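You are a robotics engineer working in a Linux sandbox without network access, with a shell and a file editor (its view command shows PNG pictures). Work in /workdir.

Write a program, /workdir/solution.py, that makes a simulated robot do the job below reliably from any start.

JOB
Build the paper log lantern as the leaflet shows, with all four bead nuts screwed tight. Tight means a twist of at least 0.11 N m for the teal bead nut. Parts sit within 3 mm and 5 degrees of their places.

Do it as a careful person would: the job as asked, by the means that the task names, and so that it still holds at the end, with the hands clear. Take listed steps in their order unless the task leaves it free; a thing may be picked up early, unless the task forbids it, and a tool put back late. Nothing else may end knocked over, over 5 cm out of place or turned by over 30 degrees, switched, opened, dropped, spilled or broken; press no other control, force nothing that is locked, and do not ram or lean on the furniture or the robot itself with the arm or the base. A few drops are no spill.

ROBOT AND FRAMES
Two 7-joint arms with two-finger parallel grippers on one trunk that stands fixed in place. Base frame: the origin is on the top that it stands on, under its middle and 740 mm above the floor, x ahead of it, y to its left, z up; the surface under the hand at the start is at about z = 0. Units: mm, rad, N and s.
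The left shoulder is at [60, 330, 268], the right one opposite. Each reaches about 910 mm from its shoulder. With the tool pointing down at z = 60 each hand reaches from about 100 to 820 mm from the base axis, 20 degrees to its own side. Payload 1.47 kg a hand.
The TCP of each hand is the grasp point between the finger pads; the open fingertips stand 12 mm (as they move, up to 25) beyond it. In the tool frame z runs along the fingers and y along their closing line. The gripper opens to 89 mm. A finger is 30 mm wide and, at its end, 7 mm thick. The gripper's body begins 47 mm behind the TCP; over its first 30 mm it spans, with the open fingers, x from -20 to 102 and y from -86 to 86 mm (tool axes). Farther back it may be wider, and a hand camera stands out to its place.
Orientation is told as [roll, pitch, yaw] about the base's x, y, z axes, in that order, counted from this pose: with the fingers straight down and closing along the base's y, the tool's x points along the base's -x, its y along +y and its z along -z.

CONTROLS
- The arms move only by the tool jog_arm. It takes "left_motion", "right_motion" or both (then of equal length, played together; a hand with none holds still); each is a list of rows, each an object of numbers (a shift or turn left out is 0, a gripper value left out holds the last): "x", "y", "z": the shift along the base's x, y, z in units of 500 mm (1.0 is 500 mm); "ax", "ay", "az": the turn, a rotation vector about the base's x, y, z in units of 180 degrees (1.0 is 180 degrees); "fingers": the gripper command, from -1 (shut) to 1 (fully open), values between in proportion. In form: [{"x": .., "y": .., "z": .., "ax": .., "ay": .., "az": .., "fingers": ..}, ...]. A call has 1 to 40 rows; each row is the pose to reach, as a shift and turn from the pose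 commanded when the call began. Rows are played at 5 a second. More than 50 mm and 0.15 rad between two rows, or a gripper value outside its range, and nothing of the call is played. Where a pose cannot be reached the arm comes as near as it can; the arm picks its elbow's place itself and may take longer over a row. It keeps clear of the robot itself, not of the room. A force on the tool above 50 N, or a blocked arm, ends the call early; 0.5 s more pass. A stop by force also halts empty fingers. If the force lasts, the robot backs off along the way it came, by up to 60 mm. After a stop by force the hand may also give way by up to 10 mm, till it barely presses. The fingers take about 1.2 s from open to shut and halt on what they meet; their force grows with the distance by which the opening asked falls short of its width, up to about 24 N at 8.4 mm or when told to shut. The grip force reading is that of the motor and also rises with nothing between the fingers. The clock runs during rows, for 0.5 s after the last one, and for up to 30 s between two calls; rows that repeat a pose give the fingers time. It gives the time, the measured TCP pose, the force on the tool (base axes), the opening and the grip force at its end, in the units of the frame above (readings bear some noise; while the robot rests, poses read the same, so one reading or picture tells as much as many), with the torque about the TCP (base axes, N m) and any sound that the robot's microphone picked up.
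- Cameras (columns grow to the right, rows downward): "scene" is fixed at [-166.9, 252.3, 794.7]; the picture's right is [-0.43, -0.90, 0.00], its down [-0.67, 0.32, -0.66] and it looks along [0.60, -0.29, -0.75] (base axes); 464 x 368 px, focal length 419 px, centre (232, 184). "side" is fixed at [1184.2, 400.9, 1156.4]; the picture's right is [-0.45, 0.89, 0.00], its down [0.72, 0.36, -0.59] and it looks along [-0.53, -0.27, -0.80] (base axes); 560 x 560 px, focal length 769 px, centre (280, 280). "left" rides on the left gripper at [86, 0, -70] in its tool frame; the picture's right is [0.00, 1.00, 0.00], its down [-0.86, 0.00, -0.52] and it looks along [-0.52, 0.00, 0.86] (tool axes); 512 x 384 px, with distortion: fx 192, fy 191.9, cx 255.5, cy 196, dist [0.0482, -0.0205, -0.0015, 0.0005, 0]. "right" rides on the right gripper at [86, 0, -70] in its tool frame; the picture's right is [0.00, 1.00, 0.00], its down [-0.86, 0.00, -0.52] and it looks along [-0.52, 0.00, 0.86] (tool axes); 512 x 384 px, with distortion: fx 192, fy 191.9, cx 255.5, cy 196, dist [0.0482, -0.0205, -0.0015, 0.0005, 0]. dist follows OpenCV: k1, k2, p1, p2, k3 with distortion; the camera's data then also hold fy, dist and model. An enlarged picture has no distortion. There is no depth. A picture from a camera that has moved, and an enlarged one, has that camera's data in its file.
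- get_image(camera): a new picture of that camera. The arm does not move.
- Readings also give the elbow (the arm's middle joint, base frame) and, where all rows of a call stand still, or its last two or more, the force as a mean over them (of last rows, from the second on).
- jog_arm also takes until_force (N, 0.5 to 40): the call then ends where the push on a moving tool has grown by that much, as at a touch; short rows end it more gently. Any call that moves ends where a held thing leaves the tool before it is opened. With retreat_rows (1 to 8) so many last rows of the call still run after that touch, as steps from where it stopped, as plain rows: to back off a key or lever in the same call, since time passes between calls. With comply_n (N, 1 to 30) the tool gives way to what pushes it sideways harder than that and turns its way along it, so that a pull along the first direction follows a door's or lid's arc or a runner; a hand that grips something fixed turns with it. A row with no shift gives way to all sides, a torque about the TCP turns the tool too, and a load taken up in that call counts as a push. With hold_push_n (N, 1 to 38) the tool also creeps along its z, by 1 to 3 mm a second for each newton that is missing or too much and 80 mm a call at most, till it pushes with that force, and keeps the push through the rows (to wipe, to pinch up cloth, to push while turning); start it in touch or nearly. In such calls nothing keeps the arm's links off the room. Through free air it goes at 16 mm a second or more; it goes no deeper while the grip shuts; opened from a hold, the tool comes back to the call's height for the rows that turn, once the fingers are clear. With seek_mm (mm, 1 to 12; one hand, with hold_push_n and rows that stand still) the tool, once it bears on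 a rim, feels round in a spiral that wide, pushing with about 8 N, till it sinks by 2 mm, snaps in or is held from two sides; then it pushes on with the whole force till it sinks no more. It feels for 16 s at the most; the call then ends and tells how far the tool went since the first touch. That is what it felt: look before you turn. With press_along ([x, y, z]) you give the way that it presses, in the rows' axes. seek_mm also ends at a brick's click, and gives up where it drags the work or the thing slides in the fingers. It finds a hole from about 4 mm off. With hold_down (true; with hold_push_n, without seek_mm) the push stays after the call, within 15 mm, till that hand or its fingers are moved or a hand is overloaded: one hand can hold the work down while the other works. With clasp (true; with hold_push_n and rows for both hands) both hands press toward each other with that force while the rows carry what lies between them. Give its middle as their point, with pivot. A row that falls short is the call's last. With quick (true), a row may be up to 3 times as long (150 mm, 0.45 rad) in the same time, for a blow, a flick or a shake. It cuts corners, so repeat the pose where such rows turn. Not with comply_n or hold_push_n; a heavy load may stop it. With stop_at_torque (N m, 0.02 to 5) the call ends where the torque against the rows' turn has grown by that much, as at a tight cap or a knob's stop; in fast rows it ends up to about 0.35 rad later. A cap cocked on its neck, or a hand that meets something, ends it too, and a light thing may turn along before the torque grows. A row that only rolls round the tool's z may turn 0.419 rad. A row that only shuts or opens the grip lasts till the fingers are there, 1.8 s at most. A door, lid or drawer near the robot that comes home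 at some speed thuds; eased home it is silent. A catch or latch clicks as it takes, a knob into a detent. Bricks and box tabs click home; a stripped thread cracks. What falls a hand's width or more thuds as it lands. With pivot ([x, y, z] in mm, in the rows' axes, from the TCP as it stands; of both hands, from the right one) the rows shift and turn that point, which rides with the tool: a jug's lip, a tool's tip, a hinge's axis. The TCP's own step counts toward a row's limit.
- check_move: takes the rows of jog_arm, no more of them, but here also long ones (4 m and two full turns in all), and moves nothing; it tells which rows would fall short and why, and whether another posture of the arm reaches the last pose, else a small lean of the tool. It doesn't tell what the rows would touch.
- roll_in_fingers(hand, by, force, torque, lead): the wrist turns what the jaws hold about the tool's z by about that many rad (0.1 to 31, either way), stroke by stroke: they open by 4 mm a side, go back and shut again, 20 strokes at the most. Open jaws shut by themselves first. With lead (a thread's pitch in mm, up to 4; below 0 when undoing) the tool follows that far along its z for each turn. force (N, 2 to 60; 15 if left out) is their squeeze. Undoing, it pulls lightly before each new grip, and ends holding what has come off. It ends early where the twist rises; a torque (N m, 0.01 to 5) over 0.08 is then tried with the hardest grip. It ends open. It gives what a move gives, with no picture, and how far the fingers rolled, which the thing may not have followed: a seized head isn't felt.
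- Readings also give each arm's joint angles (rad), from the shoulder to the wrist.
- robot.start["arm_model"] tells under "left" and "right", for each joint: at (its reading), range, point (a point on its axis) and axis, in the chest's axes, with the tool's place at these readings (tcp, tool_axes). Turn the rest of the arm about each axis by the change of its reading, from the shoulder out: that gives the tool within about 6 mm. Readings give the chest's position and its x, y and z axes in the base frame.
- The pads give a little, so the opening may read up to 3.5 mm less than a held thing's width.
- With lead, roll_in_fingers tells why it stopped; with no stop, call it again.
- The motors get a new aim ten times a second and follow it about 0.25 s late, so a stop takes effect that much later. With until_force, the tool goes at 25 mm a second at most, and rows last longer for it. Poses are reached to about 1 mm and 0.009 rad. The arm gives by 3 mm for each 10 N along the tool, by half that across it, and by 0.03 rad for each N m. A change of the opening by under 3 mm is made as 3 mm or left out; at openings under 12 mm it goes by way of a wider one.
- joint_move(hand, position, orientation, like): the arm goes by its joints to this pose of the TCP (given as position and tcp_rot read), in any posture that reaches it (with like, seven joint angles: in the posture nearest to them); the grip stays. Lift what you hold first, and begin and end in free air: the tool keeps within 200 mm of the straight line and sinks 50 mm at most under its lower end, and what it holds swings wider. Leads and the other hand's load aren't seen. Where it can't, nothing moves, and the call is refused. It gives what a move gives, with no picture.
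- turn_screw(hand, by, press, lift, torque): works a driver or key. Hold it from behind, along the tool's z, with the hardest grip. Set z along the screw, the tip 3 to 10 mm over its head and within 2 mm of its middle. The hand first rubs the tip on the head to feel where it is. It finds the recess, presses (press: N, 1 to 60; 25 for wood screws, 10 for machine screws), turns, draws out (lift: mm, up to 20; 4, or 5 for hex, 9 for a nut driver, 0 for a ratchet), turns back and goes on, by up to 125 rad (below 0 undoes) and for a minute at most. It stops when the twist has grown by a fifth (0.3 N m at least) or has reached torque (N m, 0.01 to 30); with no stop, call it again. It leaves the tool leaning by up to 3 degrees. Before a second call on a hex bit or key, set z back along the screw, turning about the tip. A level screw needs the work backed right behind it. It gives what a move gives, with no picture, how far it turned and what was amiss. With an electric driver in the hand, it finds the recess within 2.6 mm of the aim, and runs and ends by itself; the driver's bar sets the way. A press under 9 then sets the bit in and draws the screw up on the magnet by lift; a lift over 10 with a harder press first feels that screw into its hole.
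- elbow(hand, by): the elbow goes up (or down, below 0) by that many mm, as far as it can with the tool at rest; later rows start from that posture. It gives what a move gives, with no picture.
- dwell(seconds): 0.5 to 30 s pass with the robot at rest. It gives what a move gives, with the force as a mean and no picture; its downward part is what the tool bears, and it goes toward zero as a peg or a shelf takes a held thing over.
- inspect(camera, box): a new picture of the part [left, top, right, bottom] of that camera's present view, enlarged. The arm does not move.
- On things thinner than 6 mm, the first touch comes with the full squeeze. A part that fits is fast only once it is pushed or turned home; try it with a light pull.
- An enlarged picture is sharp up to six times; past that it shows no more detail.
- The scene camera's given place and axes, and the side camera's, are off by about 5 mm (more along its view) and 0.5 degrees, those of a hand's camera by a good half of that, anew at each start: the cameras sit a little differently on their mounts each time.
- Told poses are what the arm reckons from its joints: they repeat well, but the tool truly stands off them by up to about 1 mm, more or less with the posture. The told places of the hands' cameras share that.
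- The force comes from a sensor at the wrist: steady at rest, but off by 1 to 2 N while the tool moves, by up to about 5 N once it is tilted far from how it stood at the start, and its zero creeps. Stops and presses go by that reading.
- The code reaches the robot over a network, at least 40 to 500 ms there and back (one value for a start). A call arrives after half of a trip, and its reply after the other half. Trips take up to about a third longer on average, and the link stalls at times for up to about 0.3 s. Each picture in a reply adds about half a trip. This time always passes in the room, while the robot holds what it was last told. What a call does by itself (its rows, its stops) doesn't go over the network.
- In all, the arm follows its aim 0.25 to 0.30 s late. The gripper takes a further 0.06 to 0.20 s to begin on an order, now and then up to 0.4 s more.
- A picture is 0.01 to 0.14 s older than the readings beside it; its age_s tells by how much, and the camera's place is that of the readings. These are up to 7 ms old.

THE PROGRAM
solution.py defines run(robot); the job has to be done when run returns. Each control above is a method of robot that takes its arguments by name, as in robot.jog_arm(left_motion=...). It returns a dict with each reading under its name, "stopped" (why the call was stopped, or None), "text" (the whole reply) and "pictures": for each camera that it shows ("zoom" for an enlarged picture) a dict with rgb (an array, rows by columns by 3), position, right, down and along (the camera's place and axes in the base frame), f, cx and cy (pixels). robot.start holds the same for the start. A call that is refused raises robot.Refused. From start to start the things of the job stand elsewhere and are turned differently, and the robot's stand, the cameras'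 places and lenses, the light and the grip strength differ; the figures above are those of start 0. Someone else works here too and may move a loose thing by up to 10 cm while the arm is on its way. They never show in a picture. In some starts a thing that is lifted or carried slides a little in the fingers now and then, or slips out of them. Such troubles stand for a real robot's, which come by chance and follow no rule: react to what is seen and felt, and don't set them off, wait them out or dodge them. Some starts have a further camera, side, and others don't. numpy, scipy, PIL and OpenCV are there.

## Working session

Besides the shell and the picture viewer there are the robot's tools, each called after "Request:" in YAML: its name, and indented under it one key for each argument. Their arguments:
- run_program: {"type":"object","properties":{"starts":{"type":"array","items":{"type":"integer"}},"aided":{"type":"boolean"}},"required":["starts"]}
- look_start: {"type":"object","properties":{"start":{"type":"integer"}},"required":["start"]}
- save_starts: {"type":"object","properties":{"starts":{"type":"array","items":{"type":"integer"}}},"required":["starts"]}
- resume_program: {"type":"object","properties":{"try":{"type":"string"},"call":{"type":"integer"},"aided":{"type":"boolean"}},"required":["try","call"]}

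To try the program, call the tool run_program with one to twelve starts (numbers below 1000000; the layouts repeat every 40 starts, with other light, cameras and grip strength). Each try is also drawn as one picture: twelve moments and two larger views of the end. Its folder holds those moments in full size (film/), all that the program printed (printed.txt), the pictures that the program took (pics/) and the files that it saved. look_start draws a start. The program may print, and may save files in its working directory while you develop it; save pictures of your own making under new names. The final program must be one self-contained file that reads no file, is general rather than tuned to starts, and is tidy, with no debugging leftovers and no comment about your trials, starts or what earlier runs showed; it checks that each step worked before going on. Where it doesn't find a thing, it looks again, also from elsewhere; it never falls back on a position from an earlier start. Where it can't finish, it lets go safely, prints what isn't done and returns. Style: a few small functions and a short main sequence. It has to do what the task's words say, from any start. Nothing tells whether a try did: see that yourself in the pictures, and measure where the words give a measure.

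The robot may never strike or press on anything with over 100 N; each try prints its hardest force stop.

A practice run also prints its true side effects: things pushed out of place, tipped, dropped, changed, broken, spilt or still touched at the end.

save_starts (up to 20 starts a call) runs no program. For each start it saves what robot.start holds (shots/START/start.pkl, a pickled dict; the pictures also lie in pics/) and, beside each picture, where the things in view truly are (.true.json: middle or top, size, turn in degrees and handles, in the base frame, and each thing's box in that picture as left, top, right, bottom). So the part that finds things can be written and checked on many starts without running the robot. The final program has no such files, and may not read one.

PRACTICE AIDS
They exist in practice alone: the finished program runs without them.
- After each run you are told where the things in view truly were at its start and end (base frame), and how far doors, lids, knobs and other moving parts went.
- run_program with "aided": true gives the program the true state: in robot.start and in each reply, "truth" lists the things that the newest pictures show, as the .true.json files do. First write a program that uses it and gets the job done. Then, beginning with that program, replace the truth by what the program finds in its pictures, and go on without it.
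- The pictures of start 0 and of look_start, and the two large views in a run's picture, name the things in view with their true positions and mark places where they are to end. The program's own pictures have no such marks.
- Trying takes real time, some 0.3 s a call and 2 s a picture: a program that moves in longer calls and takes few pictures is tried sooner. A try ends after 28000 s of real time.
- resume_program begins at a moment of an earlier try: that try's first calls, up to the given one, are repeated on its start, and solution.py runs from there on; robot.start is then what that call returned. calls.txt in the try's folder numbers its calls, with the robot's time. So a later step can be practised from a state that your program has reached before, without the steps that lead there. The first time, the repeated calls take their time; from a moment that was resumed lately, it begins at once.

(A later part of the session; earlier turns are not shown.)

```bash
cd /workdir && cat src/60_plan.py src/70_look.py
```

```text
# ---------------------------------------------------------------- what is known, and planning

GRIPS = {       # width, height of the fingertips and of the touch over the part's foot, room on each side when open
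    "light": (38, 6.5, 11, 6), "shade": (54, 28, 45, 7), "gold": (18, 1.5, 8, 5), "brown": (18, 1.5, 8, 5),
    "frame": (11, 40, 52, 8), "nut": (25, 3, 8, 5), "base": (5, 48, 68, 8)}
LOGS = ("gold", "brown")
OBLONG = LOGS + ("frame", "base")
HIGH = 150.0    # how far the hand backs off from a grip before it travels
TILTS = (0.0, 0.15, 0.3, 0.42, 0.54, 0.66, 0.78)


class Part:
    def __init__(self, kind, T):
        self.kind, self.T = kind, T
        self.trust, self.sharpness = 0.0, 0.0       # how sure it is that the part is there, and just where
        self.pieces = SOLIDS[kind] + MARKS[kind]    # what gives its edges in a picture

    @property
    def clouds(self):
        return [apply(self.T, piece) for piece in SOLIDS[self.kind]]


def open_width(kind):
    return GRIPS[kind][0] + 2 * GRIPS[kind][3]


def part_balls(kind):
    clouds = [np.stack([piece.min(0), piece.max(0)], 1) for piece in SOLIDS[kind]]
    return np.vstack([fill(spans, np.clip(np.ptp(spans, axis=1).min() / 2, 6, 13)) for spans in clouds])


def grasps(kind, tilts):
    """Poses of the tool, in the part's frame, that grip a part."""
    width, floor, touch, _ = GRIPS[kind]
    half, poses = open_width(kind) / 2 + 7, []
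    for tilt in tilts:
        for heading in np.arange(24 if tilt else 1 if kind in OBLONG else 12) * np.pi / 12:
            lean = np.array([np.cos(heading), np.sin(heading), 0])
            z = lean * np.sin(tilt) - (0, 0, np.cos(tilt))
            y = np.cross(z, (1, 0, 0) if kind in OBLONG else lean)
            if abs(y[2]) > {"frame": 1, "base": 0.01}.get(kind, 0.42):
                continue
            for y in (y / np.linalg.norm(y), -y / np.linalg.norm(y)):
                G = np.eye(4)
                G[:3, :3] = np.c_[np.cross(y, z), y, z]
                height = floor - apply(G, block((-16, 16), (-half, half), [tip_depth(width)]))[:, 2].min()
                pad = G[:3, 0] * np.clip(-25 * G[2, 0], -8, 8)
                pad += z * (touch - height - pad[2]) / z[2]
                poses.append(shifted(G, -pad[0], -pad[1], height))
    return np.array(poses)


def backed(T, distance):
    return T @ pose((0, 0, -distance))


class Bench:
    """The two arms and what is known of the things round them."""

    def __init__(self, robot):
        self.robot, self.readings = robot, dict(robot.start)
        self.arms = [Arm(robot, name, self.readings) for name in ("left", "right")]
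        self.cameras = list(robot.start["pictures"])
        self.leaflet, self.base = None, None
        self.loose = []     # parts on the table
        self.built = []     # parts on the base, in its frame

    def other(self, arm):
        return self.arms[arm is self.arms[0]]

    def trusted(self):
        return [part for part in self.loose if part.trust > 0.6]

    def lantern(self):
        return [self.base] + [Part(part.kind, self.base.T @ part.T) for part in self.built] if self.base else []

    def parts(self, but=None):
        return [part for part in self.loose + self.lantern() if part is not but]

    def obstacles(self, but=None):
        return MAST + room_bulk(self.leaflet) + [b for part in self.parts(but) for b in bulk(part.kind, part.T)]

    def gaps(self, arm, q, hand, obstacles, other=None):
        """For each posture, the gap from the hand to the obstacles; the arm and the robot itself count as nearer."""
        hands, arms = carried(arm.chain.tool(q), hand), arm_balls(arm.chain, q)
        other = self.other(arm).balls(self.other(arm).resting if other is None else other)
        coarse = hands[:, hand[:, 3] > 6]
        return np.min([clearance(hands, obstacles), clearance(arms[:, 3:], obstacles) - 10,
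                       ball_clearance(coarse, np.vstack([other, arm.column])) - 12, ball_clearance(arms, other) - 15], 0)

    def choose(self, arm, goals, hand, obstacles, bonus=0.0, rise=HIGH):
        """Of the goals for the tool, the one that is best reached along the tool's z.
        Gives its score, its index and the posture at the start of that way; None if there is none."""
        backs = np.array([0, 0.07, 0.16, 0.3, 0.5, 0.75, 1]) * rise
        ways = np.stack([backed(goals, back) for back in backs], 1)
        low, found = arm.chain.postures(goals, 0.0)
        index = np.flatnonzero(found & (np.abs(low[:, 6]) < 2.85))
        if not len(index):
            return None
        q, found = arm.chain.postures(ways[index].reshape(-1, 4, 4), 0.0)
        gaps = np.where(found, self.gaps(arm, q, hand, obstacles), -99).reshape(len(index), -1).min(1)
        q = q.reshape(len(index), -1, 7)
        gaps[np.abs(np.diff(q, axis=1)).max((1, 2)) > 0.8] = -99
        room = arm.chain.room(low[index])
        scores = np.minimum(gaps, 6) + 0.1 * np.minimum(gaps, 20) + 8 * np.minimum(room, 0.5) - \
            0.2 * np.abs(q[:, -1, 6] - arm.q[6]) + np.broadcast_to(bonus, len(goals))[index]
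        best = np.where(gaps > 1, scores, -np.inf).argmax()
        return (scores[best], index[best], q[best, -1]) if gaps[best] > 1 else None

    def plan_grip(self, arm, part, tilts):
        """The best grasp of a part: its score, the tool's pose in the part's frame and the posture to start from."""
        candidates = grasps(part.kind, tilts)
        if len(tilts) > 1 and part.kind in LOGS:
            candidates = np.vstack([shifted(candidates, x) for x in (0, -42, 42)])
        obstacles = self.obstacles(part)
        if part.kind == "base":
            candidates = np.vstack([flat(x, y, 0, np.arctan2(x, -y)) @ candidates for x, y in CORNERS])
            obstacles += bulk("base", part.T)
        leans = np.arccos(-candidates[:, 2, 2].clip(-1, 1)) + 10 * candidates[:, 2, 1] ** 2 + np.abs(candidates[:, 0, 3]) / 200
        found = self.choose(arm, part.T @ candidates, hand_balls(open_width(part.kind)), obstacles, -10 * leans)
        return found and (found[0], candidates[found[1]], found[2])

    def rest_posture(self, arm):
        """A posture far from the work, to which the arm can swing clear of the room."""
        headings, work = np.arange(-2.0, 0.7, 0.1), (self.leaflet @ flat(0, -250))[:3, 3]
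        q = np.array([arm.chain.raised(heading, 0.0, reach) for heading in headings for reach in (260, 320, 380)])
        balls = np.concatenate([arm_balls(arm.chain, q)[:, 3:], carried(arm.chain.tool(q), HAND_BALLS)], 1)
        room, now = clearance(balls, MAST + room_bulk(self.leaflet)), np.abs(headings - arm.q[0]).argmin()
        way = [room.reshape(-1, 3).max(1)[min(k, now):max(k, now) + 1].min() for k in range(len(headings))]
        busy = post(self.other(arm).chain.shoulder + (0, 0, 150), work + (0, 0, 400), 100)
        away = np.linalg.norm(arm.chain.tool(q)[:, :2, 3] - work[:2], axis=1)
        room = 3 * room + 12 * np.minimum(room, 15) + 5 * np.repeat(way, 3)
        return q[(room + ball_clearance(balls, busy) + 0.5 * away).argmax()]

    def rest(self, arm):
        if np.abs(arm.resting - arm.q)[:6].max() > 0.1:
            self.travel(arm, arm.resting)

    def travel(self, arm, q):
        """Go to a posture by a clear way, over higher postures if need be."""
        hand, obstacles = hand_balls(arm.opening), self.obstacles()
        if arm.held:
            hand = np.vstack([hand, carried(arm.held.T, part_balls(arm.held.kind))])

        def gap(*route):
            way = np.vstack([np.linspace(a, b, 16) for a, b in zip(route, route[1:])])
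            return self.gaps(arm, way, hand, obstacles, self.other(arm).q).min()

        routes = [[q]]
        for reach in (380, 260):
            first, last = (arm.chain.raised(end[0], end[6], reach) for end in (arm.q, q))
            routes += [[first, q], [last, q], [first, last, q], [first, np.r_[last[:6], first[6]], last, q]]
        enough = min(12, gap(arm.q, arm.q) - 2, gap(q, q) - 2)
        route = max(routes, key=lambda route: min(enough, gap(arm.q, *route)))
        if gap(arm.q, *route) < min(enough, 0):
            raise Trouble("there is no clear way for the arm")
        for goal in route:
            for between in np.linspace(arm.q, goal, int(abs(goal[0] - arm.q[0]) / 1.1) + 2)[1:]:
                arm.swing_to(between)


# ---------------------------------------------------------------- looking

COUNTS = {"base": 1, "frame": 1, "shade": 1, "gold": 4, "brown": 4, "light": 1, "nut": 4}
NAMES = {"base": "base", "frame": "top frame", "shade": "shade", "gold": "gold log", "brown": "brown log",
         "light": "tea light", "nut": "bead nut"}
OUTLOOKS = (((-150, -280, 2.4), (150, -280, 0)),     # in the leaflet's frame, each with a turn of the wrist
            ((350, -150, -2.4), (300, -450, 1.2), (-300, -450, -1.2), (-350, -150, 0)))
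BALL = 1.1 * lathe([(0, -1), (0.7, -0.7), (1, 0), (0.7, 0.7), (0, 1)], n=8)


def wide_view(bench, camera, picture=None):
    """A whole picture, with what the robot and the leaflet hide in it marked."""
    view = View(picture or bench.robot.get_image(camera=camera)["pictures"][camera])
    balls = [MAST_BALLS]
    for arm in bench.arms:
        if arm.name == camera:
            view.mount, view.hiding = arm.mount, arm.in_own_view()
        balls.append(arm.balls(arm.q)[:len(arm.column) + 14 if arm.name == camera else None])
    view.hiding += [ball[:3] + BALL * ball[3] for ball in np.vstack(balls)
                    if (ball[:3] - view.camera[:3, 3]) @ view.camera[:3, 2] > 1.3 * ball[3]]
    return view


def covers(part, T, margin):
    """Whether a place lies on a part's footprint."""
    return (np.abs((inv(part.T) @ T)[:2, 3]) < np.array(FOOTPRINTS[part.kind][1:3]) + margin).all()


def note(bench, view, chart, weight):
    """Bring the loose parts up to date with a view. Sightings raise the trust in a part, misses lower it."""
    view.hiding.append(apply(bench.leaflet, np.vstack([block((-228, 228), (-14, 200), [0]),
                                                       block((-228, 228), (125, 160), [285])])))
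    if bench.base:
        view.hiding.append(np.vstack([cloud for part in bench.lantern() for cloud in part.clouds]))
    for kind in COUNTS:
        unseen = [part for part in bench.loose if part.kind == kind]
        for T, score in spot(view, kind, chart):
            x, y = (inv(bench.leaflet) @ T)[:2, 3]
            plates = [part for part in bench.loose if part.kind in ("base", "frame") and part.kind != kind]
            if abs(x) > 600 or not -640 < y < 120 or any(covers(part, T, 8) for part in plates if part.trust > 0.2):
                continue
            part = min(unseen, key=lambda part: apart(part.T, T), default=None)
            if part and apart(part.T, T) < 26:
                unseen.remove(part)
            else:
                part = Part(kind, T)
                bench.loose.append(part)
            if weight * score > part.sharpness or apart(part.T, T) > 8 / weight ** 2:
                part.T, part.sharpness = T, weight * score
            part.trust = min(1.0, part.trust + weight * (score - 0.45) * 2)
        for part in unseen:
            cloud = part.clouds[0][::3]
            uv = view.project(cloud)
            others = [cloud for other in bench.loose if other is not part and other.trust > 0.2 for cloud in other.clouds]
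            if chart.holds(cloud) and view.contains(uv, 6).all() and \
                    view.sample(view.cover(view.hiding + others), uv[None]).max() < cloud[:, 2].max() + 5:
                part.trust -= weight * 1.2
    bench.loose = [part for part in bench.loose if part.trust > 0]


def missing(bench):
    """The kinds of which fewer parts are known than there must be."""
    return [kind for kind, count in COUNTS.items()
            if sum(part.kind == kind for part in bench.lantern() + bench.trusted()) < count]


def whole_table(bench):
    return Chart(apply(bench.leaflet, np.array([[0, -260, 0]]))[0], 600, 4)


def look_out(bench, arm, place, spin):
    """Hold a hand high over a place, or towards it. Tells whether there was a way."""
    x, y = place[:2] - arm.chain.shoulder[:2]
    try:
        bench.rest(bench.other(arm))
        bench.travel(arm, arm.chain.raised(np.arctan2(y, x), spin, np.clip(np.hypot(x, y), 280, 520)))
    except Trouble:
        return False
    return True


def survey(bench):
    """Look over the table, from more and more places, till every part is known."""
    for arm in bench.arms:
        bench.rest(arm)
    for camera in bench.cameras:
        note(bench, wide_view(bench, camera), whole_table(bench), 0.5)
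    for outlooks in OUTLOOKS:
        for arm in bench.arms:
            for x, y, spin in outlooks:
                if missing(bench) and look_out(bench, arm, (bench.leaflet @ flat(x, y))[:3, 3], spin):
                    note(bench, wide_view(bench, arm.name), whole_table(bench), 0.7)


def glance(bench, arm, part):
    """Look at the table round a part. Gives the part as it lies now, even if it was moved."""
    old = part.T
    note(bench, wide_view(bench, arm.name), Chart(old[:2, 3], 210, 3), 1.0)
    near = [other for other in bench.trusted() if other.kind == part.kind and apart(other.T, old) < 150]
    if not near:
        raise Trouble(f"the {NAMES[part.kind]} is gone from its place")
    return min(near, key=lambda other: apart(other.T, old))


def neighbours(bench, part):
    return [cloud for other in bench.parts() for cloud in other.clouds
            if apart(other.T, part.T) < 250 and not (other.kind == part.kind and np.allclose(other.T, part.T))]


def close_view(bench, arm, part):
    view = arm.look(np.vstack(part.clouds))
    view.hiding += Part(arm.held.kind, arm.tool @ arm.held.T).clouds if arm.held else []
    view.others = neighbours(bench, part)
    return view


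def locate(view, part, reach=7.0):
    """Where a view shows a part that lies flat, and the share of its outline that fits."""
    oblong = part.kind in OBLONG
    start = search_edges(view, part.pieces, part.T, reach, reach / 70 * oblong)
    T, share = fit([view], part.pieces, [start], LYING if oblong else ROUND)
    SHOW("locate", view, part, T, share)
    return flat(T[0, 3], T[1, 3], part.T[2, 3], yaw_of(T)), share


def measure(bench, arm, part):
    """Fit the place of a part on the table in an enlarged picture."""
    T, share = locate(close_view(bench, arm, part), part)
    if share < 0.5:
        raise Trouble(f"the {NAMES[part.kind]} is not where it was seen")
    part.T, part.sharpness = T, 2.0


def find_base(bench):
    """Look from above for the base, with what is built on it, round its last place."""
    old, chart = bench.base.T, Chart(bench.base.T[:2, 3], 240, 3)
    for arm in sorted(bench.arms, key=lambda arm: apart(arm.tool, old)):
        for spin in (0.0, 2.4, -2.4):
            hits = spot(wide_view(bench, arm.name), "lantern", chart, 0.5) if look_out(bench, arm, old[:3, 3], spin) else []
            for T, _ in hits:
                if not any(covers(part, T, 0) for part in bench.trusted() if part.kind == "frame"):
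                    bench.base.T = T @ flat(0, 0, 0, np.round(yaw_of(inv(T) @ old) / (np.pi / 2)) * np.pi / 2)
                    bench.base.trust = 1.0
                    return
    raise Trouble("the base is nowhere to be seen")


def measure_base(bench, arm):
    """Fit the place of the base in an enlarged picture."""
    view = close_view(bench, arm, bench.base)
    for reach in (4.0, 14.0):
        T, share = locate(view, bench.base, reach)
        if share > 0.55:
            bench.base.T = T
            return
    bench.base.trust = 0.0
    raise Trouble("the base is not where it was seen")


def along_grain(view, T):
    """The base's pose, turned so that its x runs along the grain of its wood."""
    xy = Chart((0, 0), 58, 1).xy
    uv = view.project(apply(T, np.dstack([xy, np.full(xy.shape[:2], PLATE)])))
    grey = cv2.GaussianBlur(np.log(view.sample(view.rgb, uv).sum(2) + 20.0), (0, 0), 1.5)
    wood = view.contains(uv) & (view.sample(view.cover(view.hiding + view.others), uv) <= -99)
    across, along = (np.median(np.abs(slope[wood])) for slope in np.gradient(grey))
    LOG_("   grain", across / along)
    return T if across > along else T @ flat(0, 0, 0, np.pi / 2)


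def measure_held(arm):
    """Fit the place of a held part in the tool's frame. Its height and tilt there change only on clear evidence."""
    held = arm.held
    view = arm.look(np.vstack(Part(held.kind, arm.tool @ held.T).clouds))
    part, spin = Part(held.kind, arm.tool @ held.T), 0.03 if held.kind in OBLONG else 1e-4
    start = search_edges(view, part.pieces, part.T, 4.0, 0)
    firm, slid = (fit([view], part.pieces, [start], (5, 2, 3 * give, 0.03 * give, 0.06 * give, spin)) for give in (0.08, 1))
    T, share = slid if slid[1] > firm[1] + 0.15 else firm
    SHOW("held", view, part, T, share)
    LOG_("   slid", round(firm[1], 2), round(slid[1], 2), (inv(part.T) @ slid[0])[:3, 3].round(1))
    if share < 0.55 or tilt_of(T) > 0.06:
        raise Trouble(f"the {NAMES[held.kind]} has shifted in the fingers")
    held.T = inv(arm.tool) @ (T if held.kind in OBLONG else flat(*T[:3, 3], yaw_of(T)))


def calibrate(bench, arm, base):
    """Find how the hand's camera sits, from pictures of a large part taken at several turns of the wrist."""
    bench.rest(bench.other(arm))
    for part in [base] + [part for part in bench.trusted() if part.kind == "frame"]:
        goals = np.array([part.T @ flat(0, 0, 165, yaw) @ DOWN for yaw in np.arange(24) * np.pi / 12])
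        q, found = arm.chain.postures(goals, 0.0)
        q = q[found & (bench.gaps(arm, q, hand_balls(88), bench.obstacles()) > 12) & (np.abs(q[:, 6]) < 2.7)]
        if len(q) > 8 and np.ptp(q[:, 6]) > 2.8:
            break
    else:
        return
    views, starts = [], []
    for posture in q[q[:, 6].argsort()][np.linspace(0, len(q) - 1, 3).astype(int)]:
        bench.travel(arm, posture)
        views.append(close_view(bench, arm, part))
        part.T = locate(views[-1], part, 12.0)[0]
        starts.append(part.T)
    T, share = fit(views, part.pieces, starts, LYING, MOUNT, (4, 4, 3, 2, 1.5, 1.2))
    LOG_("calibration", arm.name, part.kind, share, views[0].mount[:3, 3].round(2), np.degrees(Rotation.from_matrix(views[0].mount[:3, :3]).as_rotvec()).round(2))
    if share > 0.5:
        arm.mount, part.T = views[0].mount, flat(T[0, 3], T[1, 3], 0, yaw_of(T))
```

```bash
cd /workdir && cat src/80_work.py src/85_build.py; cat trace.py; cat build.sh tr.sh sm.py
```

```text
# ---------------------------------------------------------------- handling parts

STEPS = [Part("light", flat(0, 0, PLATE)), Part("shade", flat(0, 0, PLATE))] + \
        [Part(("gold", "brown")[layer % 2], flat(0, 0, PLATE + layer * LOG, layer % 2 * np.pi / 2) @ flat(0, side))
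         for layer in range(4) for side in (PITCH, -PITCH)] + \
        [Part("frame", flat(0, 0, PLATE + 4 * LOG))] + \
        [Part("nut", flat(x, y, PLATE + 4 * LOG + FRAME)) for x, y in CORNERS]
SHADE_TOP = PLATE + 60
THREAD = 90.0   # the height of a nut's foot as its thread begins
HOVER = 190.0       # the tool's height while it waits over the base
CRAMPED = 260.0     # nearer to a shoulder than this, neither arm can work on the base
UPRIGHT = (0.0,)


def grips(arm, kind):
    return -3 < arm.opening - GRIPS[kind][0] < 2.5 and arm.reading("finger_force") > 4


def check_grip(arm):
    if not grips(arm, arm.held.kind):
        raise Trouble(f"the {NAMES[arm.held.kind]} is not in the fingers")


def pick(bench, arm, part, tilts):
    """Take a part from the table."""
    bench.rest(bench.other(arm))
    arm.fingers(open_width(part.kind))
    for looks in range(4):
        plan = bench.plan_grip(arm, part, tilts)
        if not plan:
            raise Trouble(f"the {NAMES[part.kind]} is out of this hand's reach")
        if looks and np.abs(plan[2] - arm.q).max() < 0.15:
            break
        bench.travel(arm, plan[2])
        part = glance(bench, arm, part)
    G = plan[1]
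    arm.move(backed(part.T @ G, 70))
    measure(bench, arm, part)
    arm.move(backed(part.T @ G, 40))
    arm.move(part.T @ G, 4.0, until_force=5)
    arm.fingers(GRIPS[part.kind][0] - (4 if part.kind == "shade" else 10))
    if not grips(arm, part.kind):
        arm.fingers(open_width(part.kind))
        raise Trouble(f"the fingers did not shut on the {NAMES[part.kind]}")
    bench.loose.remove(part)
    G = shifted(G, z=arm.tool[2, 3] - (part.T @ G)[2, 3])
    arm.held = Part(part.kind, inv(G) if part.kind in OBLONG else inv(G) @ flat(0, 0, 0, yaw_of(G)))
    arm.move(backed(arm.aim, HIGH), 15.0)
    check_grip(arm)


def distances(places, arm):
    return np.linalg.norm(places[..., :2] - arm.chain.shoulder[:2], axis=-1)


def free_places(bench, arm, taker):
    """Clear places for a held part, ahead of the mast and in easy reach of both arms; the best first."""
    kind = arm.held.kind
    places = apply(bench.leaflet, block(np.arange(-450, 451, 25), np.arange(-530, -70, 25), [0]))
    others = MAST + [obstacle for part in bench.parts() for obstacle in bulk(part.kind, part.T)]
    balls = np.c_[places + (0, 0, 8), np.full(len(places), np.hypot(*FOOTPRINTS[kind][1:3]))]
    room = clearance(balls[:, None], others)
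    usable = (room > (-25 if kind in OBLONG else 10)) & (places[:, 0] > (220 if kind == "base" else 130))
    for each in bench.arms:
        usable &= distances(places, each) > (CRAMPED + 20 if kind == "base" else 180)
    strain = sum(np.maximum(0, np.abs(distances(places, each) - 450) - 110) for each in {arm, taker})
    scores = np.minimum(room, 45) - 0.2 * strain - 0.02 * np.linalg.norm(places - arm.tool[:3, 3], axis=1)
    return places[usable][np.argsort(-scores[usable])[:60]]


def plan_rest_place(bench, arm, takers):
    """A place for the held part, from which one of the takers can lift it with an upright hand; and a posture over it."""
    kind = arm.held.kind
    load = np.vstack([hand_balls(open_width(kind)), carried(arm.held.T, part_balls(kind) + (0, 0, 12, 10))])
    for taker in takers:
        for x, y, _ in free_places(bench, arm, taker):
            places = np.array([flat(x, y, 0, yaw) for yaw in np.arange(12) * np.pi / 6])
            plan = bench.choose(arm, places @ inv(arm.held.T), load, bench.obstacles())
            if plan and (kind == "base" or bench.plan_grip(taker, Part(kind, places[plan[1]]), UPRIGHT)):
                return Part(kind, places[plan[1]]), plan[2]
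    raise Trouble(f"there is no place to put the {NAMES[kind]} down")


def set_down(bench, arm, takers):
    part, q = plan_rest_place(bench, arm, takers)
    bench.travel(arm, q)
    check_grip(arm)
    goal = part.T @ inv(arm.held.T)
    arm.move(backed(goal, 40), 10.0, until_force=6)
    arm.jog(goal, 2.5, until_force=4)
    arm.fingers(open_width(part.kind))
    arm.held, part.trust = None, 1.0
    bench.loose.append(part)
    arm.move(backed(arm.aim, HIGH), 15.0)


def heights(step):
    """How high a part's foot is where it can first touch the lantern, and where it is let go.
    Logs slide the last of the way, since the fingers don't fit between them and the shade."""
    seat = step.T[2, 3]
    return {"light": (PLATE + 4, seat), "shade": (PLATE + 4, seat), "frame": (ROD_TOP, seat),
            "nut": (ROD_TOP, THREAD)}.get(step.kind, (ROD_TOP, SHADE_TOP + 1))


def plan_stroke(bench, arm, step):
    """The postures, in the order of tightening, of the widest clear turn of the hand round a nut."""
    q, found = arm.chain.postures(np.array([bench.base.T @ step.T @ flat(0, 0, 30, yaw) @ DOWN for yaw in (0, 3)]), 0.0)
    q = np.c_[np.tile(q[found.argmax(), :6], (25, 1)), np.linspace(-2.4, 2.4, 25) * arm.chain.signs[6]]
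    clear = found.any() & (bench.gaps(arm, q, HAND_BALLS, bench.obstacles()) > 2)
    runs = [np.append(clear[k:], False).argmin() for k in range(len(q))]
    return q[np.argmax(runs):][:max(runs)]


def plan_place(bench, arm, step):
    """The best way to bring a part to its place: score, the part's pose on the base, the posture to start from."""
    held = arm.held.T if arm.held else inv(grasps(step.kind, UPRIGHT)[0])
    yaws = np.arange(0, 6.2, np.pi if step.kind in OBLONG else np.pi / 12)
    if step.kind == "nut":
        stroke = plan_stroke(bench, arm, step)
        if len(stroke) < 9:
            return None
        yaws = [yaw_of(inv(bench.base.T) @ tool @ held) for tool in arm.chain.tool(stroke[:-5][:8])]
    places = np.array([shifted(step.T, z=heights(step)[1] - step.T[2, 3]) @ flat(0, 0, 0, yaw) for yaw in yaws])
    goals = bench.base.T @ places @ inv(held)
    found = bench.choose(arm, goals, hand_balls(GRIPS[step.kind][0] + 8), bench.obstacles(), rise=HOVER - goals[0, 2, 3])
    return found and (found[0], places[found[1]], found[2])


def able_arms(bench, step):
    arms = [arm for arm in bench.arms if plan_place(bench, arm, step)]
    if not arms:
        raise Trouble("no hand reaches the base")
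    return arms


def fetch(bench, step):
    """Get a part for a step into a hand that can fit it; one that lies awkwardly is first put down elsewhere."""
    builders = able_arms(bench, step)
    for arms, tilts in ((builders, UPRIGHT), (bench.arms, TILTS), (builders, UPRIGHT)):
        plans = [(plan[0] + 2 * (np.abs(arm.q - arm.resting)[:6].max() > 0.1) + (arm in builders), arm, part)
                 for part in bench.trusted() if part.kind == step.kind
                 for arm in arms for plan in [bench.plan_grip(arm, part, tilts)] if plan]
        if plans:
            _, arm, part = max(plans, key=lambda plan: plan[0])
            LOG_("FETCH", step.kind, arm.name, part.T[:2, 3], len(tilts))
            pick(bench, arm, part, tilts)
            if tilts is UPRIGHT:
                return arm
            set_down(bench, arm, sorted(builders, key=lambda builder: builder is not arm))
    raise Trouble(f"no hand reaches a {NAMES[step.kind]}")


# ---------------------------------------------------------------- building

def hover(bench, arm, step):
    """Bring a hand over the place of a step. Gives the turn that the part is to have on the base."""
    plan = plan_place(bench, arm, step)
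    if not plan:
        raise Trouble("the base is out of reach")
    bench.rest(bench.other(arm))
    bench.travel(arm, plan[2])
    return yaw_of(plan[1])


def overlook(bench, arm, step):
    """Measure the base from where the hand's camera sees the rods past the fingers and their load."""
    if step.kind != "nut":
        over = bench.base.T[:3, 3] - 45 * (step.kind == "frame" and bool(arm.held)) * arm.aim[:3, 0]
        arm.jog(shifted(arm.aim, *(over - arm.aim[:3, 3])[:2]))
    return measure_base(bench, arm)


def height_of_load(arm):
    check_grip(arm)
    return (arm.tool @ arm.held.T)[2, 3]


def insert(bench, arm, step):
    """Bring the held part down into its seat or onto its rods, feeling for the way in if it bears on a rim."""
    yaw, (entry, release) = hover(bench, arm, step), heights(step)

    def goal(z):
        return bench.base.T @ flat(*step.T[:2, 3], z, yaw) @ inv(arm.held.T)

    for _ in range(4):
        check_grip(arm)
        overlook(bench, arm, step)
        measure_held(arm)
        arm.move(goal(height_of_load(arm)))
        arm.move(goal(ROD_TOP + 8), 12.0)
        if arm.jog(goal(entry + 4), 4.0, until_force=6):
            arm.jog(goal(release - 0.5), 1.2, until_force=4)
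        LOG_("   seat", step.kind, round(height_of_load(arm) - release, 2))
        if abs(height_of_load(arm) - entry - 1) < 2.8:
            arm.jog(arm.aim, hold_push_n=4, seek_mm=3)
            LOG_("   seek", round(height_of_load(arm) - release, 2), [v for k, v in arm.readings.items() if arm.name + " tool went" in k])
        if release + 1.8 < height_of_load(arm) < entry - 1.8:
            arm.jog(shifted(arm.aim, z=release - height_of_load(arm)), 1.2, until_force=10)
            LOG_("   push", round(height_of_load(arm) - release, 2))
        if height_of_load(arm) < release + 1.8:
            return
        arm.move(shifted(arm.aim, z=HOVER - arm.aim[2, 3]), 8.0)
    raise Trouble(f"the {NAMES[step.kind]} does not go in")


def tighten(arm):
    """Turn a seated nut on in short steps till the twist is well over the one asked for."""
    twists = [0.0]
    while len(twists) < 9 and np.mean(twists[-2:]) < 0.19:
        arm.roll(0.12, 0.05)
        twists.append(arm.reading("moment")[2])
    LOG_("   twists", np.round(twists, 2).tolist())
    return np.mean(twists[-2:]) >= 0.19 or np.mean(twists[-4:]) >= 0.14


def screw(bench, arm, step, nut):
    """Run a nut down its rod, stroke by stroke, and tighten it. The fingertips stay well over the frame."""
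    first, last = plan_stroke(bench, arm, step)[[0, -1], 6] * arm.chain.signs[6]
    axis = np.r_[nut[:2, 3], step.T[2, 3] + 5 + tip_depth(GRIPS["nut"][0])]
    arm.roll(1.0)
    seated = False
    for _ in range(int(60 / (last - first)) + 3):
        arm.fingers(GRIPS["nut"][0] + 8)
        arm.held = None
        arm.move(flat(*axis, yaw_of(arm.aim @ DOWN)) @ DOWN, 10.0)
        arm.roll(first - arm.spin)
        arm.fingers(0)
        if not grips(arm, "nut"):
            break
        arm.jog(shifted(arm.aim, z=-2.5 if seated else -1))
        if seated and tighten(arm):
            return
        if not seated:
            arm.roll(last - arm.spin, stop_at_torque=0.08)
        seated = not seated and bool(arm.readings["stopped"])
        LOG_("   turned", arm.spin - first, seated)
    raise Trouble("the bead nut does not come tight")


def let_go(arm, kind):
    arm.fingers(GRIPS[kind][0] + 8)
    arm.held = None
    arm.jog(shifted(arm.aim, z=HOVER - arm.aim[2, 3]), 10.0)


def sighting(bench, arm, step, rises=(0,)):
    """Where the hand's camera shows the part of a step in its place, or so much higher; None if it does not."""
    overlook(bench, arm, step)
    fits = []
    for rise in rises:
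        part = Part(step.kind, shifted(bench.base.T @ step.T, z=rise))
        T, share = locate(close_view(bench, arm, part), part, 2.5)
        LOG_("   CONFIRM", step.kind, rise, round(share, 2), round(apart(T, part.T), 1))
        fits += [(share, T)] * int(share > 0.45 and apart(T, part.T) < 3.5)
    return max(fits, key=lambda fit: fit[0])[1] if fits else None


def press_home(bench, arm, step):
    """Feel for a log's top with shut fingers, which frees one that hangs on the rods. Tells whether it is down."""
    top = bench.base.T @ flat(*step.T[:2, 3] * 1.05, step.T[2, 3] + LOG + tip_depth(0))
    goal = flat(*top[:3, 3], yaw_of(arm.aim @ DOWN)) @ DOWN
    arm.fingers(0)
    arm.move(shifted(goal, z=arm.aim[2, 3] - goal[2, 3]))
    arm.jog(shifted(goal, z=-6), 4.0, until_force=10)
    high = arm.tool[2, 3] - goal[2, 3]
    LOG_("   pressed", high)
    arm.move(shifted(arm.aim, z=HOVER - arm.aim[2, 3]), 10.0)
    return abs(high) < 3.5


def record(bench, arm, step):
    """Count a step as done. From then on its part belongs to the base."""
    bench.built.append(step)
    if step.kind == "light":
        bench.base.T = along_grain(close_view(bench, arm, bench.base), bench.base.T)
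    if step.kind == "frame":
        bench.base.pieces = bench.base.pieces + [apply(step.T, piece) for piece in step.pieces]


def add_part(bench, step):
    """Do one step of the leaflet. A part that is missed on the table may be in its place already."""
    place = None
    if step.kind in missing(bench):
        survey(bench)
    if step.kind in missing(bench):
        arm = able_arms(bench, step)[0]
        arm.fingers(open_width(step.kind))
        hover(bench, arm, step)
        place = sighting(bench, arm, step, (0, 3, 6) if step.kind == "nut" else (0,))
    if place is None:
        arm = fetch(bench, step)
        insert(bench, arm, step)
        place = arm.tool @ arm.held.T
    if step.kind == "nut":
        screw(bench, arm, step, place)
    let_go(arm, step.kind)
    if sighting(bench, arm, step) is None and not (step.kind in LOGS and press_home(bench, arm, step)):
        raise Trouble(f"the {NAMES[step.kind]} does not sit in its place")
    record(bench, arm, step)


# ---------------------------------------------------------------- getting ready, and going on after a trouble

def find_room(bench):
    """Find the leaflet, which tells how the table and the walls stand, and from that where the arms can wait."""
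    views = [wide_view(bench, camera, picture) for camera, picture in bench.robot.start["pictures"].items()]
    bench.leaflet, score = spot_leaflet(views, Chart((350, 0), 700, 8))
    LOG_("leaflet", score)
    for view in views:
        note(bench, view, whole_table(bench), 0.5)
    for arm in bench.arms:
        arm.resting = bench.rest_posture(arm)


def loose_base(bench):
    if missing(bench):
        survey(bench)
    bases = [part for part in bench.trusted() if part.kind == "base"]
    if not bases:
        raise Trouble("the base is nowhere to be seen")
    return max(bases, key=lambda part: part.trust)


def prepare(bench):
    """Find the parts, calibrate the hands' cameras and, if the base has no room round it, carry it off by a rod."""
    base = loose_base(bench)
    for arm in bench.arms:
        if arm.mount is UNKNOWN:
            calibrate(bench, arm, base)
    arms = sorted(bench.arms, key=lambda arm: distances(base.T[:3, 3], arm))
    carriers = [arm for arm in arms if bench.plan_grip(arm, base, TILTS)]
    if distances(base.T[:3, 3], arms[0]) < CRAMPED and carriers:
        pick(bench, carriers[0], base, TILTS)
        set_down(bench, carriers[0], arms)
    bench.base = loose_base(bench)
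    bench.loose = [part for part in bench.loose if part.kind != "base"]


def recover(bench):
    """Lift the hands, find the base again if it has moved, and put down what the hands still hold."""
    for arm in bench.arms:
        if arm.held and not grips(arm, arm.held.kind):
            arm.held = None
        if not arm.held and arm.reading("finger_force") > 4:
            arm.fingers(arm.opening + 8)
        if arm.aim[2, 3] < 170:
            arm.jog(backed(arm.aim, HOVER - arm.aim[2, 3]), 10.0)
    if bench.base and not bench.base.trust:
        find_base(bench)
    for arm in bench.arms:
        if arm.held:
            set_down(bench, arm, [arm, bench.other(arm)])


def withdraw(bench):
    for arm in bench.arms:
        bench.rest(arm)


def attempt(bench, task, *arguments, after_trouble=False):
    """Try a task till it works, a few times at most. Tells whether it did."""
    for _ in range(6):
        try:
            if after_trouble:
                recover(bench)
            task(bench, *arguments)
            return True
        except Trouble as trouble:
            print("trouble:", trouble)
            LOG_("TROUBLE", trouble)
            after_trouble = True
    return False


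def run(robot):
    bench = Bench(robot)
    find_room(bench)
    done = attempt(bench, prepare) and all(attempt(bench, add_part, step) for step in STEPS)
    attempt(bench, withdraw, after_trouble=not done)
    print("the lantern is built" if done else "not done: " + ", ".join(NAMES[s.kind] for s in STEPS[len(bench.built):]))


import os
def LOG_(*a):
    with open("trace.txt", "a") as f:
        print(*a, file=f)


def TRACE(arm, control, arguments, reply):
    n = arm.name
    rows = arguments.get(n + "_motion")
    what = f"{len(rows)} rows to {np.round([rows[-1].get(k, 0) * 500 for k in 'xyz'], 1)} f={rows[-1].get('fingers')}" if rows else ""
    opts = {k: v for k, v in arguments.items() if not k.endswith("_motion") and k not in ("hand", "like", "position", "orientation")}
    extra = {k: v for k, v in reply.items() if not k.startswith(("left_", "right_", "chest", "time_s", "stopped", "text", "pict", "truth", "left joints", "right joints"))}
    LOG_(f"  [{reply.get('time_s')}] {n[0]} {control} {what} {opts or ''} -> {reply.get('stopped') or ''} p={reply.get(n + '_position')} r={reply.get(n + '_tcp_rot')} F={reply.get(n + '_contact_force')} M={reply.get(n + '_moment')} w={reply.get(n + '_grip_width')}/{reply.get(n + '_finger_force')} {extra or ''}")


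SHOWN = [0]
def SHOW(tag, view, part, T, share):
    SHOWN[0] += 1
    d = inv(part.T) @ T
    LOG_(f"  #{SHOWN[0]} {tag} {part.kind} share={share:.2f} at {T[:3, 3].round(1)} yaw={np.degrees(yaw_of(T)):.1f} moved {d[:3, 3].round(2)} {np.degrees(Rotation.from_matrix(d[:3, :3]).as_rotvec()).round(1)}")
    im = view.rgb.copy()
    for u in edge_profiles(view, part.pieces, T, 1.)[2]:
        cv2.circle(im, tuple(int(v) for v in u.round()), 1, (255, 0, 255), -1)
    os.makedirs("fits", exist_ok=True)
    cv2.imwrite(f"fits/{SHOWN[0]:03d}_{tag}_{part.kind}.jpg", im[..., ::-1])
#!/bin/bash
# development build: sources + tracing + an optional experiment that overrides run
cd /workdir; cat src/*.py trace.py $1 > solution.py; python -m py_compile solution.py
#!/bin/bash
# compact view of a trace without the motion lines
grep -v "^  \[" runs/$1/trace.txt | sed 's/ moved \[/ d[/; s/share=//; s/ locate / L /; s/ held / H /' | cut -c1-150
import sys,glob,re
for d in sorted(glob.glob(f'runs/{sys.argv[1]}*')):
    out=''
    for l in open(d+'/trace.txt'):
        w=l.split()
        if l.startswith('  ['): t=w[0]; continue
        if not w: continue
        if w[0]=='FETCH': out+=f" {w[1][:2].upper()}{w[2][0]}{'*' if w[-1]!='1' else ''}"
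        elif w[0]=='seat': out+='' if float(w[2])<1.8 else f"s{float(w[2]):.0f}"
        elif w[0] in('seek','push','pressed'): out+=f"{w[0]}{float(w[1]):.0f}"
        elif w[0]=='slid' and float(w[2])>float(w[1])+.15: out+='(slid '+' '.join(w[1:])+')'
        elif w[0]=='CONFIRM' and (float(w[3])<.65 or float(w[4])>2): out+=f"(c{w[3]},{w[4]})"
        elif w[0]=='twists': out+='t'+l.split(',')[-1].strip(' ]\n')
        elif w[0]=='TROUBLE': out+=f" <<{t} {' '.join(w[1:])[:95]}>>"
        elif w[0]=='calibration': out+=f" cal{float(w[3]):.2f}"
        elif w[0] in('grain','leaflet'): out+=f" {w[0][0]}{float(w[1]):.1f}"
        elif w[0]=='NOTE': out+=f" <{' '.join(w[1:])}>"
    print(d[5:],t,out,'\n')
```

```bash
cd /workdir && python sm.py 023; cat fitsheet.py; cat heldset.py
```

```text
023_start41 [3005.7]  l8.3 cal0.84 cal0.82 LIl g2.0 SHl GOl GOl* GOl BRl BRl GOl* GOls17push1 GOl* GOl BRl BRr* BRl <<[762.6] the base is not where it was seen>> <<[926.7] the base is not where it was seen>> <<[1090.4] the base is not where it was seen>> BRr* <<[1242.6] the brown log is gone from its place>> BRr* <<[1265.7] the brown log is gone from its place>> FRl NUls4seek-1t0.22 NUlt0.25 NUl <<[1845.6] the arm did not get to its place (stopped (left hand): the held thing left the tool; the comman>>(c0.22,2.3)(c0.2,3.9)(c0.17,2.0) NUlt0.24(c0.26,5.7)(c0.07,3.2)(c0.04,2.5) <<[2277.4] no hand reaches a bead nut>>(c0.22,5.9)(c0.07,3.6)(c0.04,3.1) <<[2417.6] no hand reaches a bead nut>>(c0.04,4.8)(c0.04,3.9)(c0.07,2.8) <<[2560.7] no hand reaches a bead nut>>(c0.18,6.0)(c0.07,3.8)(c0.09,2.7) <<[2709.3] no hand reaches a bead nut>>(c0.27,5.8)(c0.04,4.2)(c0.09,5.1) <<[2853.9] no hand reaches a bead nut>>(c0.22,5.9)(c0.07,3.4)(c0.09,2.7) <<[2999.3] no hand reaches a bead nut>> 

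023_start42 [1561.9]  l6.3 cal0.86 cal0.87 LIl* LIrs2seek-0 g3.0 SHr GOr GOr <<[373.9] the fingers did not shut on the gold log>> GOr BRrs18seek-11 BRr(slid 0.79 0.95 [1.5 0.8 0.5]) GOl* GOr GOr* GOr BRr BRr(slid 0.8 0.96 [0.1 0.5 0.2]) FRr NUr(slid 0.71 0.96 [1.9 1. 2. ])t0.26 <<[977.0] the base is not where it was seen>> <<[1092.1] the base is not where it was seen>> <<[1207.2] the base is not where it was seen>> <<[1321.0] the base is not where it was seen>> <<[1436.9] the base is not where it was seen>> <<[1552.5] the base is not where it was seen>> 

023_start43 [1800.5]  l8.0 cal0.84 cal0.83 LIr g2.2 SHl GOl GOl BRl BRl GOr GOr* GOr BRr <<[407.8] the base is not where it was seen>> BRr BRr FRr NUrt0.28 NUls4seek-1t0.23t0.2 NUls4seek-0t0.27 NUlt0.24 <<[1127.4] the base is not where it was seen>> <<[1245.7] the base is not where it was seen>>(c0.58,0.6)(c0.39,2.0)t0.18 <<[1398.5] the base is not where it was seen>>(c0.57,2.9)t0.19 <<[1547.5] the base is not where it was seen>> <<[1667.4] the base is not where it was seen>> <<[1790.2] the base is not where it was seen>> 

023_start44 [1672.6]  l6.7 cal0.85 cal0.83 LIr* LIr <<[137.2] the tea light is not where it was seen>> LIr g2.4 SHl GOl GOr BRr BRl GOl* GOl GOl* GOl BRl BRl FRl NUls4seek-0t0.22 <<[803.5] the base is not where it was seen>>(c0.52,1.7)t0.21 NUls4seek-0t0.22 NUls4seek-0t0.23 NUrs4seek-0t0.28 <<[1389.1] the base is not where it was seen>> <<[1511.8] the base is not where it was seen>>(c0.59,2.0)t0.32 

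023_start45 [983.6]  l8.0 cal0.86 cal0.83 LIls4seek0 g2.1 SHls11s11s12 <<[171.5] the shade has shifted in the fingers>> SHl GOls18seek-11 GOls18push-0 BRl BRr GOl GOl BRl BRr* BRr FRr NUrs4seek-0t0.19 <<[751.9] the base is not where it was seen>> <<[874.1] the base is not where it was seen>> NUl <<[918.8] the base is not where it was seen>> NUl <<[958.9] the base is not where it was seen>> <<[979.0] no hand reaches the base>> <<[979.0] no hand reaches the base>> 

023_start46 [1573.2]  l7.3 cal0.86 cal0.81 LIr* LIr g0.4 SHl* SHls4seek-0 GOl GOl BRls18push0 BRls18seek-11 GOl GOr BRr BRr FRr NUrs4seek-0t0.23 NUrt0.24 NUls4seek-0t0.23 <<[1197.5] the base is not where it was seen>> <<[1336.0] the base is not where it was seen>> <<[1476.3] the base is not where it was seen>> NUl <<[1517.2] the bead nut is gone from its place>> NUl <<[1523.1] the bead nut is gone from its place>> NUl <<[1544.1] the base is not where it was seen>> 

023_start48 [1775.1]  l5.5 cal0.86 cal0.84 LIls3seek2 g0.4 SHr GOr GOr BRr BRl GOl GOl BRr* BRrs18push1 BRr* BRr FRr NUrs4seek-1t0.22 NUrs4seek-0t0.26 <<[904.5] the base is not where it was seen>> <<[1044.4] the base is not where it was seen>> <<[1213.3] the base is not where it was seen>> <<[1385.8] the base is not where it was seen>> <<[1558.9] the base is not where it was seen>> <<[1731.8] the base is not where it was seen>> 

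023_start54 [831.0]  l8.7 cal0.84 cal0.86 LIls2seek-0 g0.4 SHl GOls18push1 GOl* GOl BRl BRl GOr* GOr <<[470.3] the fingers did not shut on the gold log>> GOr GOr* <<[525.6] the fingers did not shut on the gold log>> GOr* <<[544.0] the fingers did not shut on the gold log>> GOr* <<[561.5] the hand did not get to its place (stopped in row 4 (right hand): the held thing left the tool;>> GOr* <<[631.8] the hand did not get to its place (stopped in row 5 (right hand): the held thing left the tool;>> GOr* <<[702.9] the hand did not get to its place (stopped in row 3 (right hand): the held thing left the tool;>> GOr* GOr <<[825.0] the base is not where it was seen>> 

import sys,glob
from tools import *
run=sorted(glob.glob(f'runs/{sys.argv[1]}*'))[-1]
fs=sorted(glob.glob(run+'/fits/*.jpg'))
sel=[f for f in fs if int(f.split('/')[-1][:3]) in eval(sys.argv[2])]
ims=[]
size=int(sys.argv[4]) if len(sys.argv)>4 else 520
for f in sel:
    im=cv2.imread(f)[...,::-1]; k=size/max(im.shape[:2]); im=cv2.resize(im,None,fx=k,fy=k,interpolation=cv2.INTER_AREA).copy()
    cv2.putText(im,f.split('/')[-1][:-4],(3,14),0,.5,(255,255,0),1); ims.append(im)
montage(ims,'pics/m.png',int(sys.argv[3]) if len(sys.argv)>3 else 3)
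from tools import *; from dbg import *
import re,os
g=src(); globals().update(g)
def fits_of(run):
    """list of (number, tag, kind, View with mount, arm name, tool pose, fitted T)"""
    tr=open(f'runs/{run}/trace.txt').read()
    mounts={}
    for m in re.finditer(r'calibration (\w+) \w+ \S+ \[(.*?)\] \[(.*?)\]',tr):
        mounts[m[1]]=pose(np.array(m[2].split(),float),np.radians(np.array(m[3].split(),float)))
    cit={}
    st=int(run.split('start')[1])
    s=pickle.load(open(f'shots/{st}/start.pkl','rb'))
    for n in('left','right'):
        tool=pose(s[n+'_position'],Rotation.from_euler('xyz',s[n+'_tcp_rot']).as_rotvec())@DOWN
        cit[n]=inv(tool)@View(s['pictures'][n]).told
    zs=sorted(glob.glob(f'runs/{run}/pics/*zoom*.png')); zi=[(f,cv2.imread(f)) for f in zs]
    out=[]; hand=None
    for line in tr.split('\n'):
        m=re.match(r'  \[[\d.]+\] ([lr]) .* p=\[(.*?)\] r=\[(.*?)\]',line)
        if m: hand={'l':'left','r':'right'}[m[1]]; tool=pose(eval(m[2]),Rotation.from_euler('xyz',eval(m[3])).as_rotvec())@DOWN
        m=re.match(r'  #(\d+) (\w+) (\w+) share=(\S+) at \[(.*?)\] yaw=(\S+)',line)
        if m:
            im=cv2.imread(glob.glob(f'runs/{run}/fits/{int(m[1]):03d}_*')[0])
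            c=[(np.abs(im.astype(int)-z).mean(),f) for f,z in zi if z.shape==im.shape]
            p=loadpic(min(c)[1]); v=View(p,mounts.get(hand,np.eye(4)))
            t=v.told@inv(cit[hand])
            out.append(dict(n=int(m[1]),tag=m[2],kind=m[3],view=v,hand=hand,tool=t,T=flat(*np.array(m[5].split(),float),np.radians(float(m[6]))),share=float(m[4])))
    return out
if __name__=='__main__':
    for run in sys.argv[1:]:
        F=fits_of(run)
        for f in F: f['view']=f['view'].__dict__
        pickle.dump(F,open(f'fits_{run}.pkl','wb')); print(len(F))
def loadfits(run):
    F=pickle.load(open(f'fits_{run}.pkl','rb'))
    for f in F:
        v=View.__new__(View); v.__dict__=f['view']; f['view']=v
    return F
```

```bash
cd /workdir && ./tr.sh 023_start48 | tail -60; ./tr.sh 023_start42 | tail -30
```

```text
   slid 0.83 0.83 [-0.8 -0.1  0.3]
   seat frame 0.4
  #63 L base 0.59 at [ 268.6 -144.4   -0. ] yaw=89.5 d[-0.57  0.22 -0.  ] [-0.   0.   0.1]
  #64 L frame 0.76 at [ 269.2 -143.4   78. ] yaw=89.6 d[ 0.95 -0.57 -0.  ] [ 0.  -0.   0.1]
   CONFIRM frame 0 0.76 1.1
FETCH nut right [ 491. -314.] 1
  #65 L nut 0.81 at [ 490.6 -315.     0. ] yaw=-0.0 d[-0.4  -0.98  0.  ] [-0. -0. -0.]
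  #66 L base 0.68 at [ 269.  -143.1   -0. ] yaw=89.7 d[ 1.24 -0.37 -0.  ] [ 0.  -0.   0.2]
  #67 H nut 0.80 at [222.6 -98.  161.8] yaw=112.7 d[-1.17 -0.58  0.05] [-0.  0. -0.]
   slid 0.8 0.8 [-0.6 -0.7  0.7]
   seat nut 3.95
   seek -1.05 [[-2.4, -1.3, -4.6]]
   turned 4.329 False
   turned 4.365 False
   turned 4.358 False
   turned 4.353 False
   turned 4.358 False
   turned 4.35 False
   turned 4.357 False
   turned 4.353 False
   turned 1.8619999999999999 True
   twists [0.0, 0.09, 0.06, 0.11, 0.15, 0.18, 0.22]
  #68 L base 0.62 at [ 265.9 -143.8    0. ] yaw=89.5 d[-0.68  3.08  0.  ] [ 0.   0.  -0.3]
  #69 L nut 0.93 at [220.  -96.7  84. ] yaw=89.5 d[-0.32 -0.72  0.  ] [ 0.  0. -0.]
   CONFIRM nut 0 0.93 0.8
FETCH nut right [139.  49.] 1
  #70 L nut 0.85 at [138.7  50.3  -0. ] yaw=0.0 d[-0.33  1.34 -0.  ] [-0.  0.  0.]
  #71 L base 0.72 at [ 265.2 -143.8    0. ] yaw=89.3 d[0.03 0.7  0.  ] [-0.  -0.  -0.1]
  #72 H nut 0.90 at [ 312.6 -191.6  162.2] yaw=120.6 d[-0.11  0.33  0.01] [0. 0. 0.]
   slid 0.9 0.9 [0.1 0.4 0.2]
   seat nut 3.81
   seek -0.48 [[-0.4, -2.2, -4.0]]
   turned 4.325 False
   turned 4.346 False
   turned 4.35 False
   turned 4.37 False
   turned 4.348 False
   turned 4.357 False
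   turned 4.351 False
   turned 4.343 False
   turned 1.8119999999999998 True
   twists [0.0, 0.07, 0.05, 0.11, 0.14, 0.18, 0.26]
  #73 L base 0.54 at [ 266.4 -145.3   -0. ] yaw=88.3 d[-1.5  -1.23 -0.  ] [ 0.  -0.  -1.1]
  #74 L base 0.55 at [ 266.4 -145.3   -0. ] yaw=88.3 d[-1.49 -1.23 -0.  ] [ 0.  -0.  -1.1]
TROUBLE the base is not where it was seen
  #75 L base 0.19 at [ 251.2 -165.9    0. ] yaw=89.5 d[-4.1  -4.05  0.  ] [ 0.  -0.  -0.5]
  #76 L base 0.21 at [ 246.8 -147.3   -0. ] yaw=91.9 d[14.44  0.35 -0.  ] [-0.   0.   1.9]
TROUBLE the base is not where it was seen
  #77 L base 0.12 at [ 247.1 -161.     0. ] yaw=91.3 d[0.77 0.11 0.  ] [-0.  -0.   1.3]
  #78 L base 0.18 at [ 245.  -149.4    0. ] yaw=93.7 d[12.36  2.22  0.  ] [0.  0.  3.7]
TROUBLE the base is not where it was seen
  #79 L base 0.16 at [ 251.2 -164.1    0. ] yaw=87.0 d[-2.36 -4.02  0.  ] [ 0. -0. -3.]
  #80 L base 0.20 at [ 246.5 -149.4   -0. ] yaw=93.1 d[12.34  0.72 -0.  ] [0.  0.  3.1]
TROUBLE the base is not where it was seen
  #81 L base 0.20 at [ 250.5 -165.5    0. ] yaw=89.4 d[-3.68 -3.35  0.  ] [ 0.  -0.  -0.6]
  #82 L base 0.20 at [ 246.6 -149.    -0. ] yaw=92.9 d[12.76  0.62 -0.  ] [ 0.  -0.   2.9]
TROUBLE the base is not where it was seen
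  #83 L base 0.16 at [ 247.9 -160.1    0. ] yaw=90.5 d[ 1.65 -0.73  0.  ] [-0.  -0.   0.5]
  #84 L base 0.19 at [ 245.7 -149.1    0. ] yaw=93.3 d[12.63  1.46  0.  ] [-0.  -0.   3.3]
TROUBLE the base is not where it was seen
   slid 0.71 0.96 [1.9 1.  2. ]
   seat nut 1.51
   turned 4.493 False
   turned 4.5120000000000005 False
   turned 4.496 False
   turned 4.515000000000001 False
   turned 4.493 False
   turned 4.507 False
   turned 4.5120000000000005 False
   turned 4.505 False
   turned 0.6619999999999999 True
   twists [0.0, 0.04, 0.13, 0.15, -0.04, 0.23, 0.26]
  #71 L base 0.17 at [ 423.5 -720.7    0. ] yaw=-32.8 d[-0.35 -0.64  0.  ] [-0.  0. -1.]
  #72 L base 0.33 at [ 423.8 -708.6    0. ] yaw=-41.5 d[-6.42  9.81  0.  ] [ 0.   0.  -9.8]
TROUBLE the base is not where it was seen
  #73 L base 0.21 at [ 406.8 -702.9   -0. ] yaw=-41.1 d[ 2.69 -2.36 -0.  ] [-0.  -0.  -3.6]
  #74 L base 0.23 at [ 417.7 -699.4    0. ] yaw=-46.2 d[9.25 7.04 0.  ] [-0.   0.  -8.7]
TROUBLE the base is not where it was seen
  #75 L base 0.23 at [ 415.  -692.6   -0. ] yaw=-2.7 d[-3.16  3.78 -0.  ] [ 0.  -0.  -2.7]
  #76 L base 0.19 at [ 406.3 -696.6    0. ] yaw=-8.4 d[-11.77  -0.2    0.  ] [-0.  -0.  -8.4]
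TROUBLE the base is not where it was seen
  #77 L base 0.20 at [ 407. -703.   -0.] yaw=-40.9 d[ 2.92 -2.37 -0.  ] [-0.   0.  -3.4]
  #78 L base 0.24 at [ 418.2 -699.8   -0. ] yaw=-46.3 d[ 9.84  6.96 -0.  ] [ 0.   0.  -8.8]
TROUBLE the base is not where it was seen
  #79 L base 0.19 at [ 413.3 -695.5   -0. ] yaw=-2.7 d[-1.81  3.82 -0.  ] [ 0.   0.  -2.7]
  #80 L base 0.14 at [ 406.6 -686.8   -0. ] yaw=-10.7 d[-8.53 12.55 -0.  ] [  0.    0.  -10.7]
TROUBLE the base is not where it was seen
  #81 L base 0.23 at [ 407.2 -703.4   -0. ] yaw=-40.6 d[ 3.29 -2.55 -0.  ] [-0.  -0.  -3.1]
  #82 L base 0.24 at [ 418.9 -700.5   -0. ] yaw=-45.8 d[10.79  6.9  -0.  ] [-0.  -0.  -8.3]
TROUBLE the base is not where it was seen
```

```bash
cd /workdir && python fitsheet.py 023_start48 '[63,66,68,71,73,75]' 3 520
```

```text
(no output)
```

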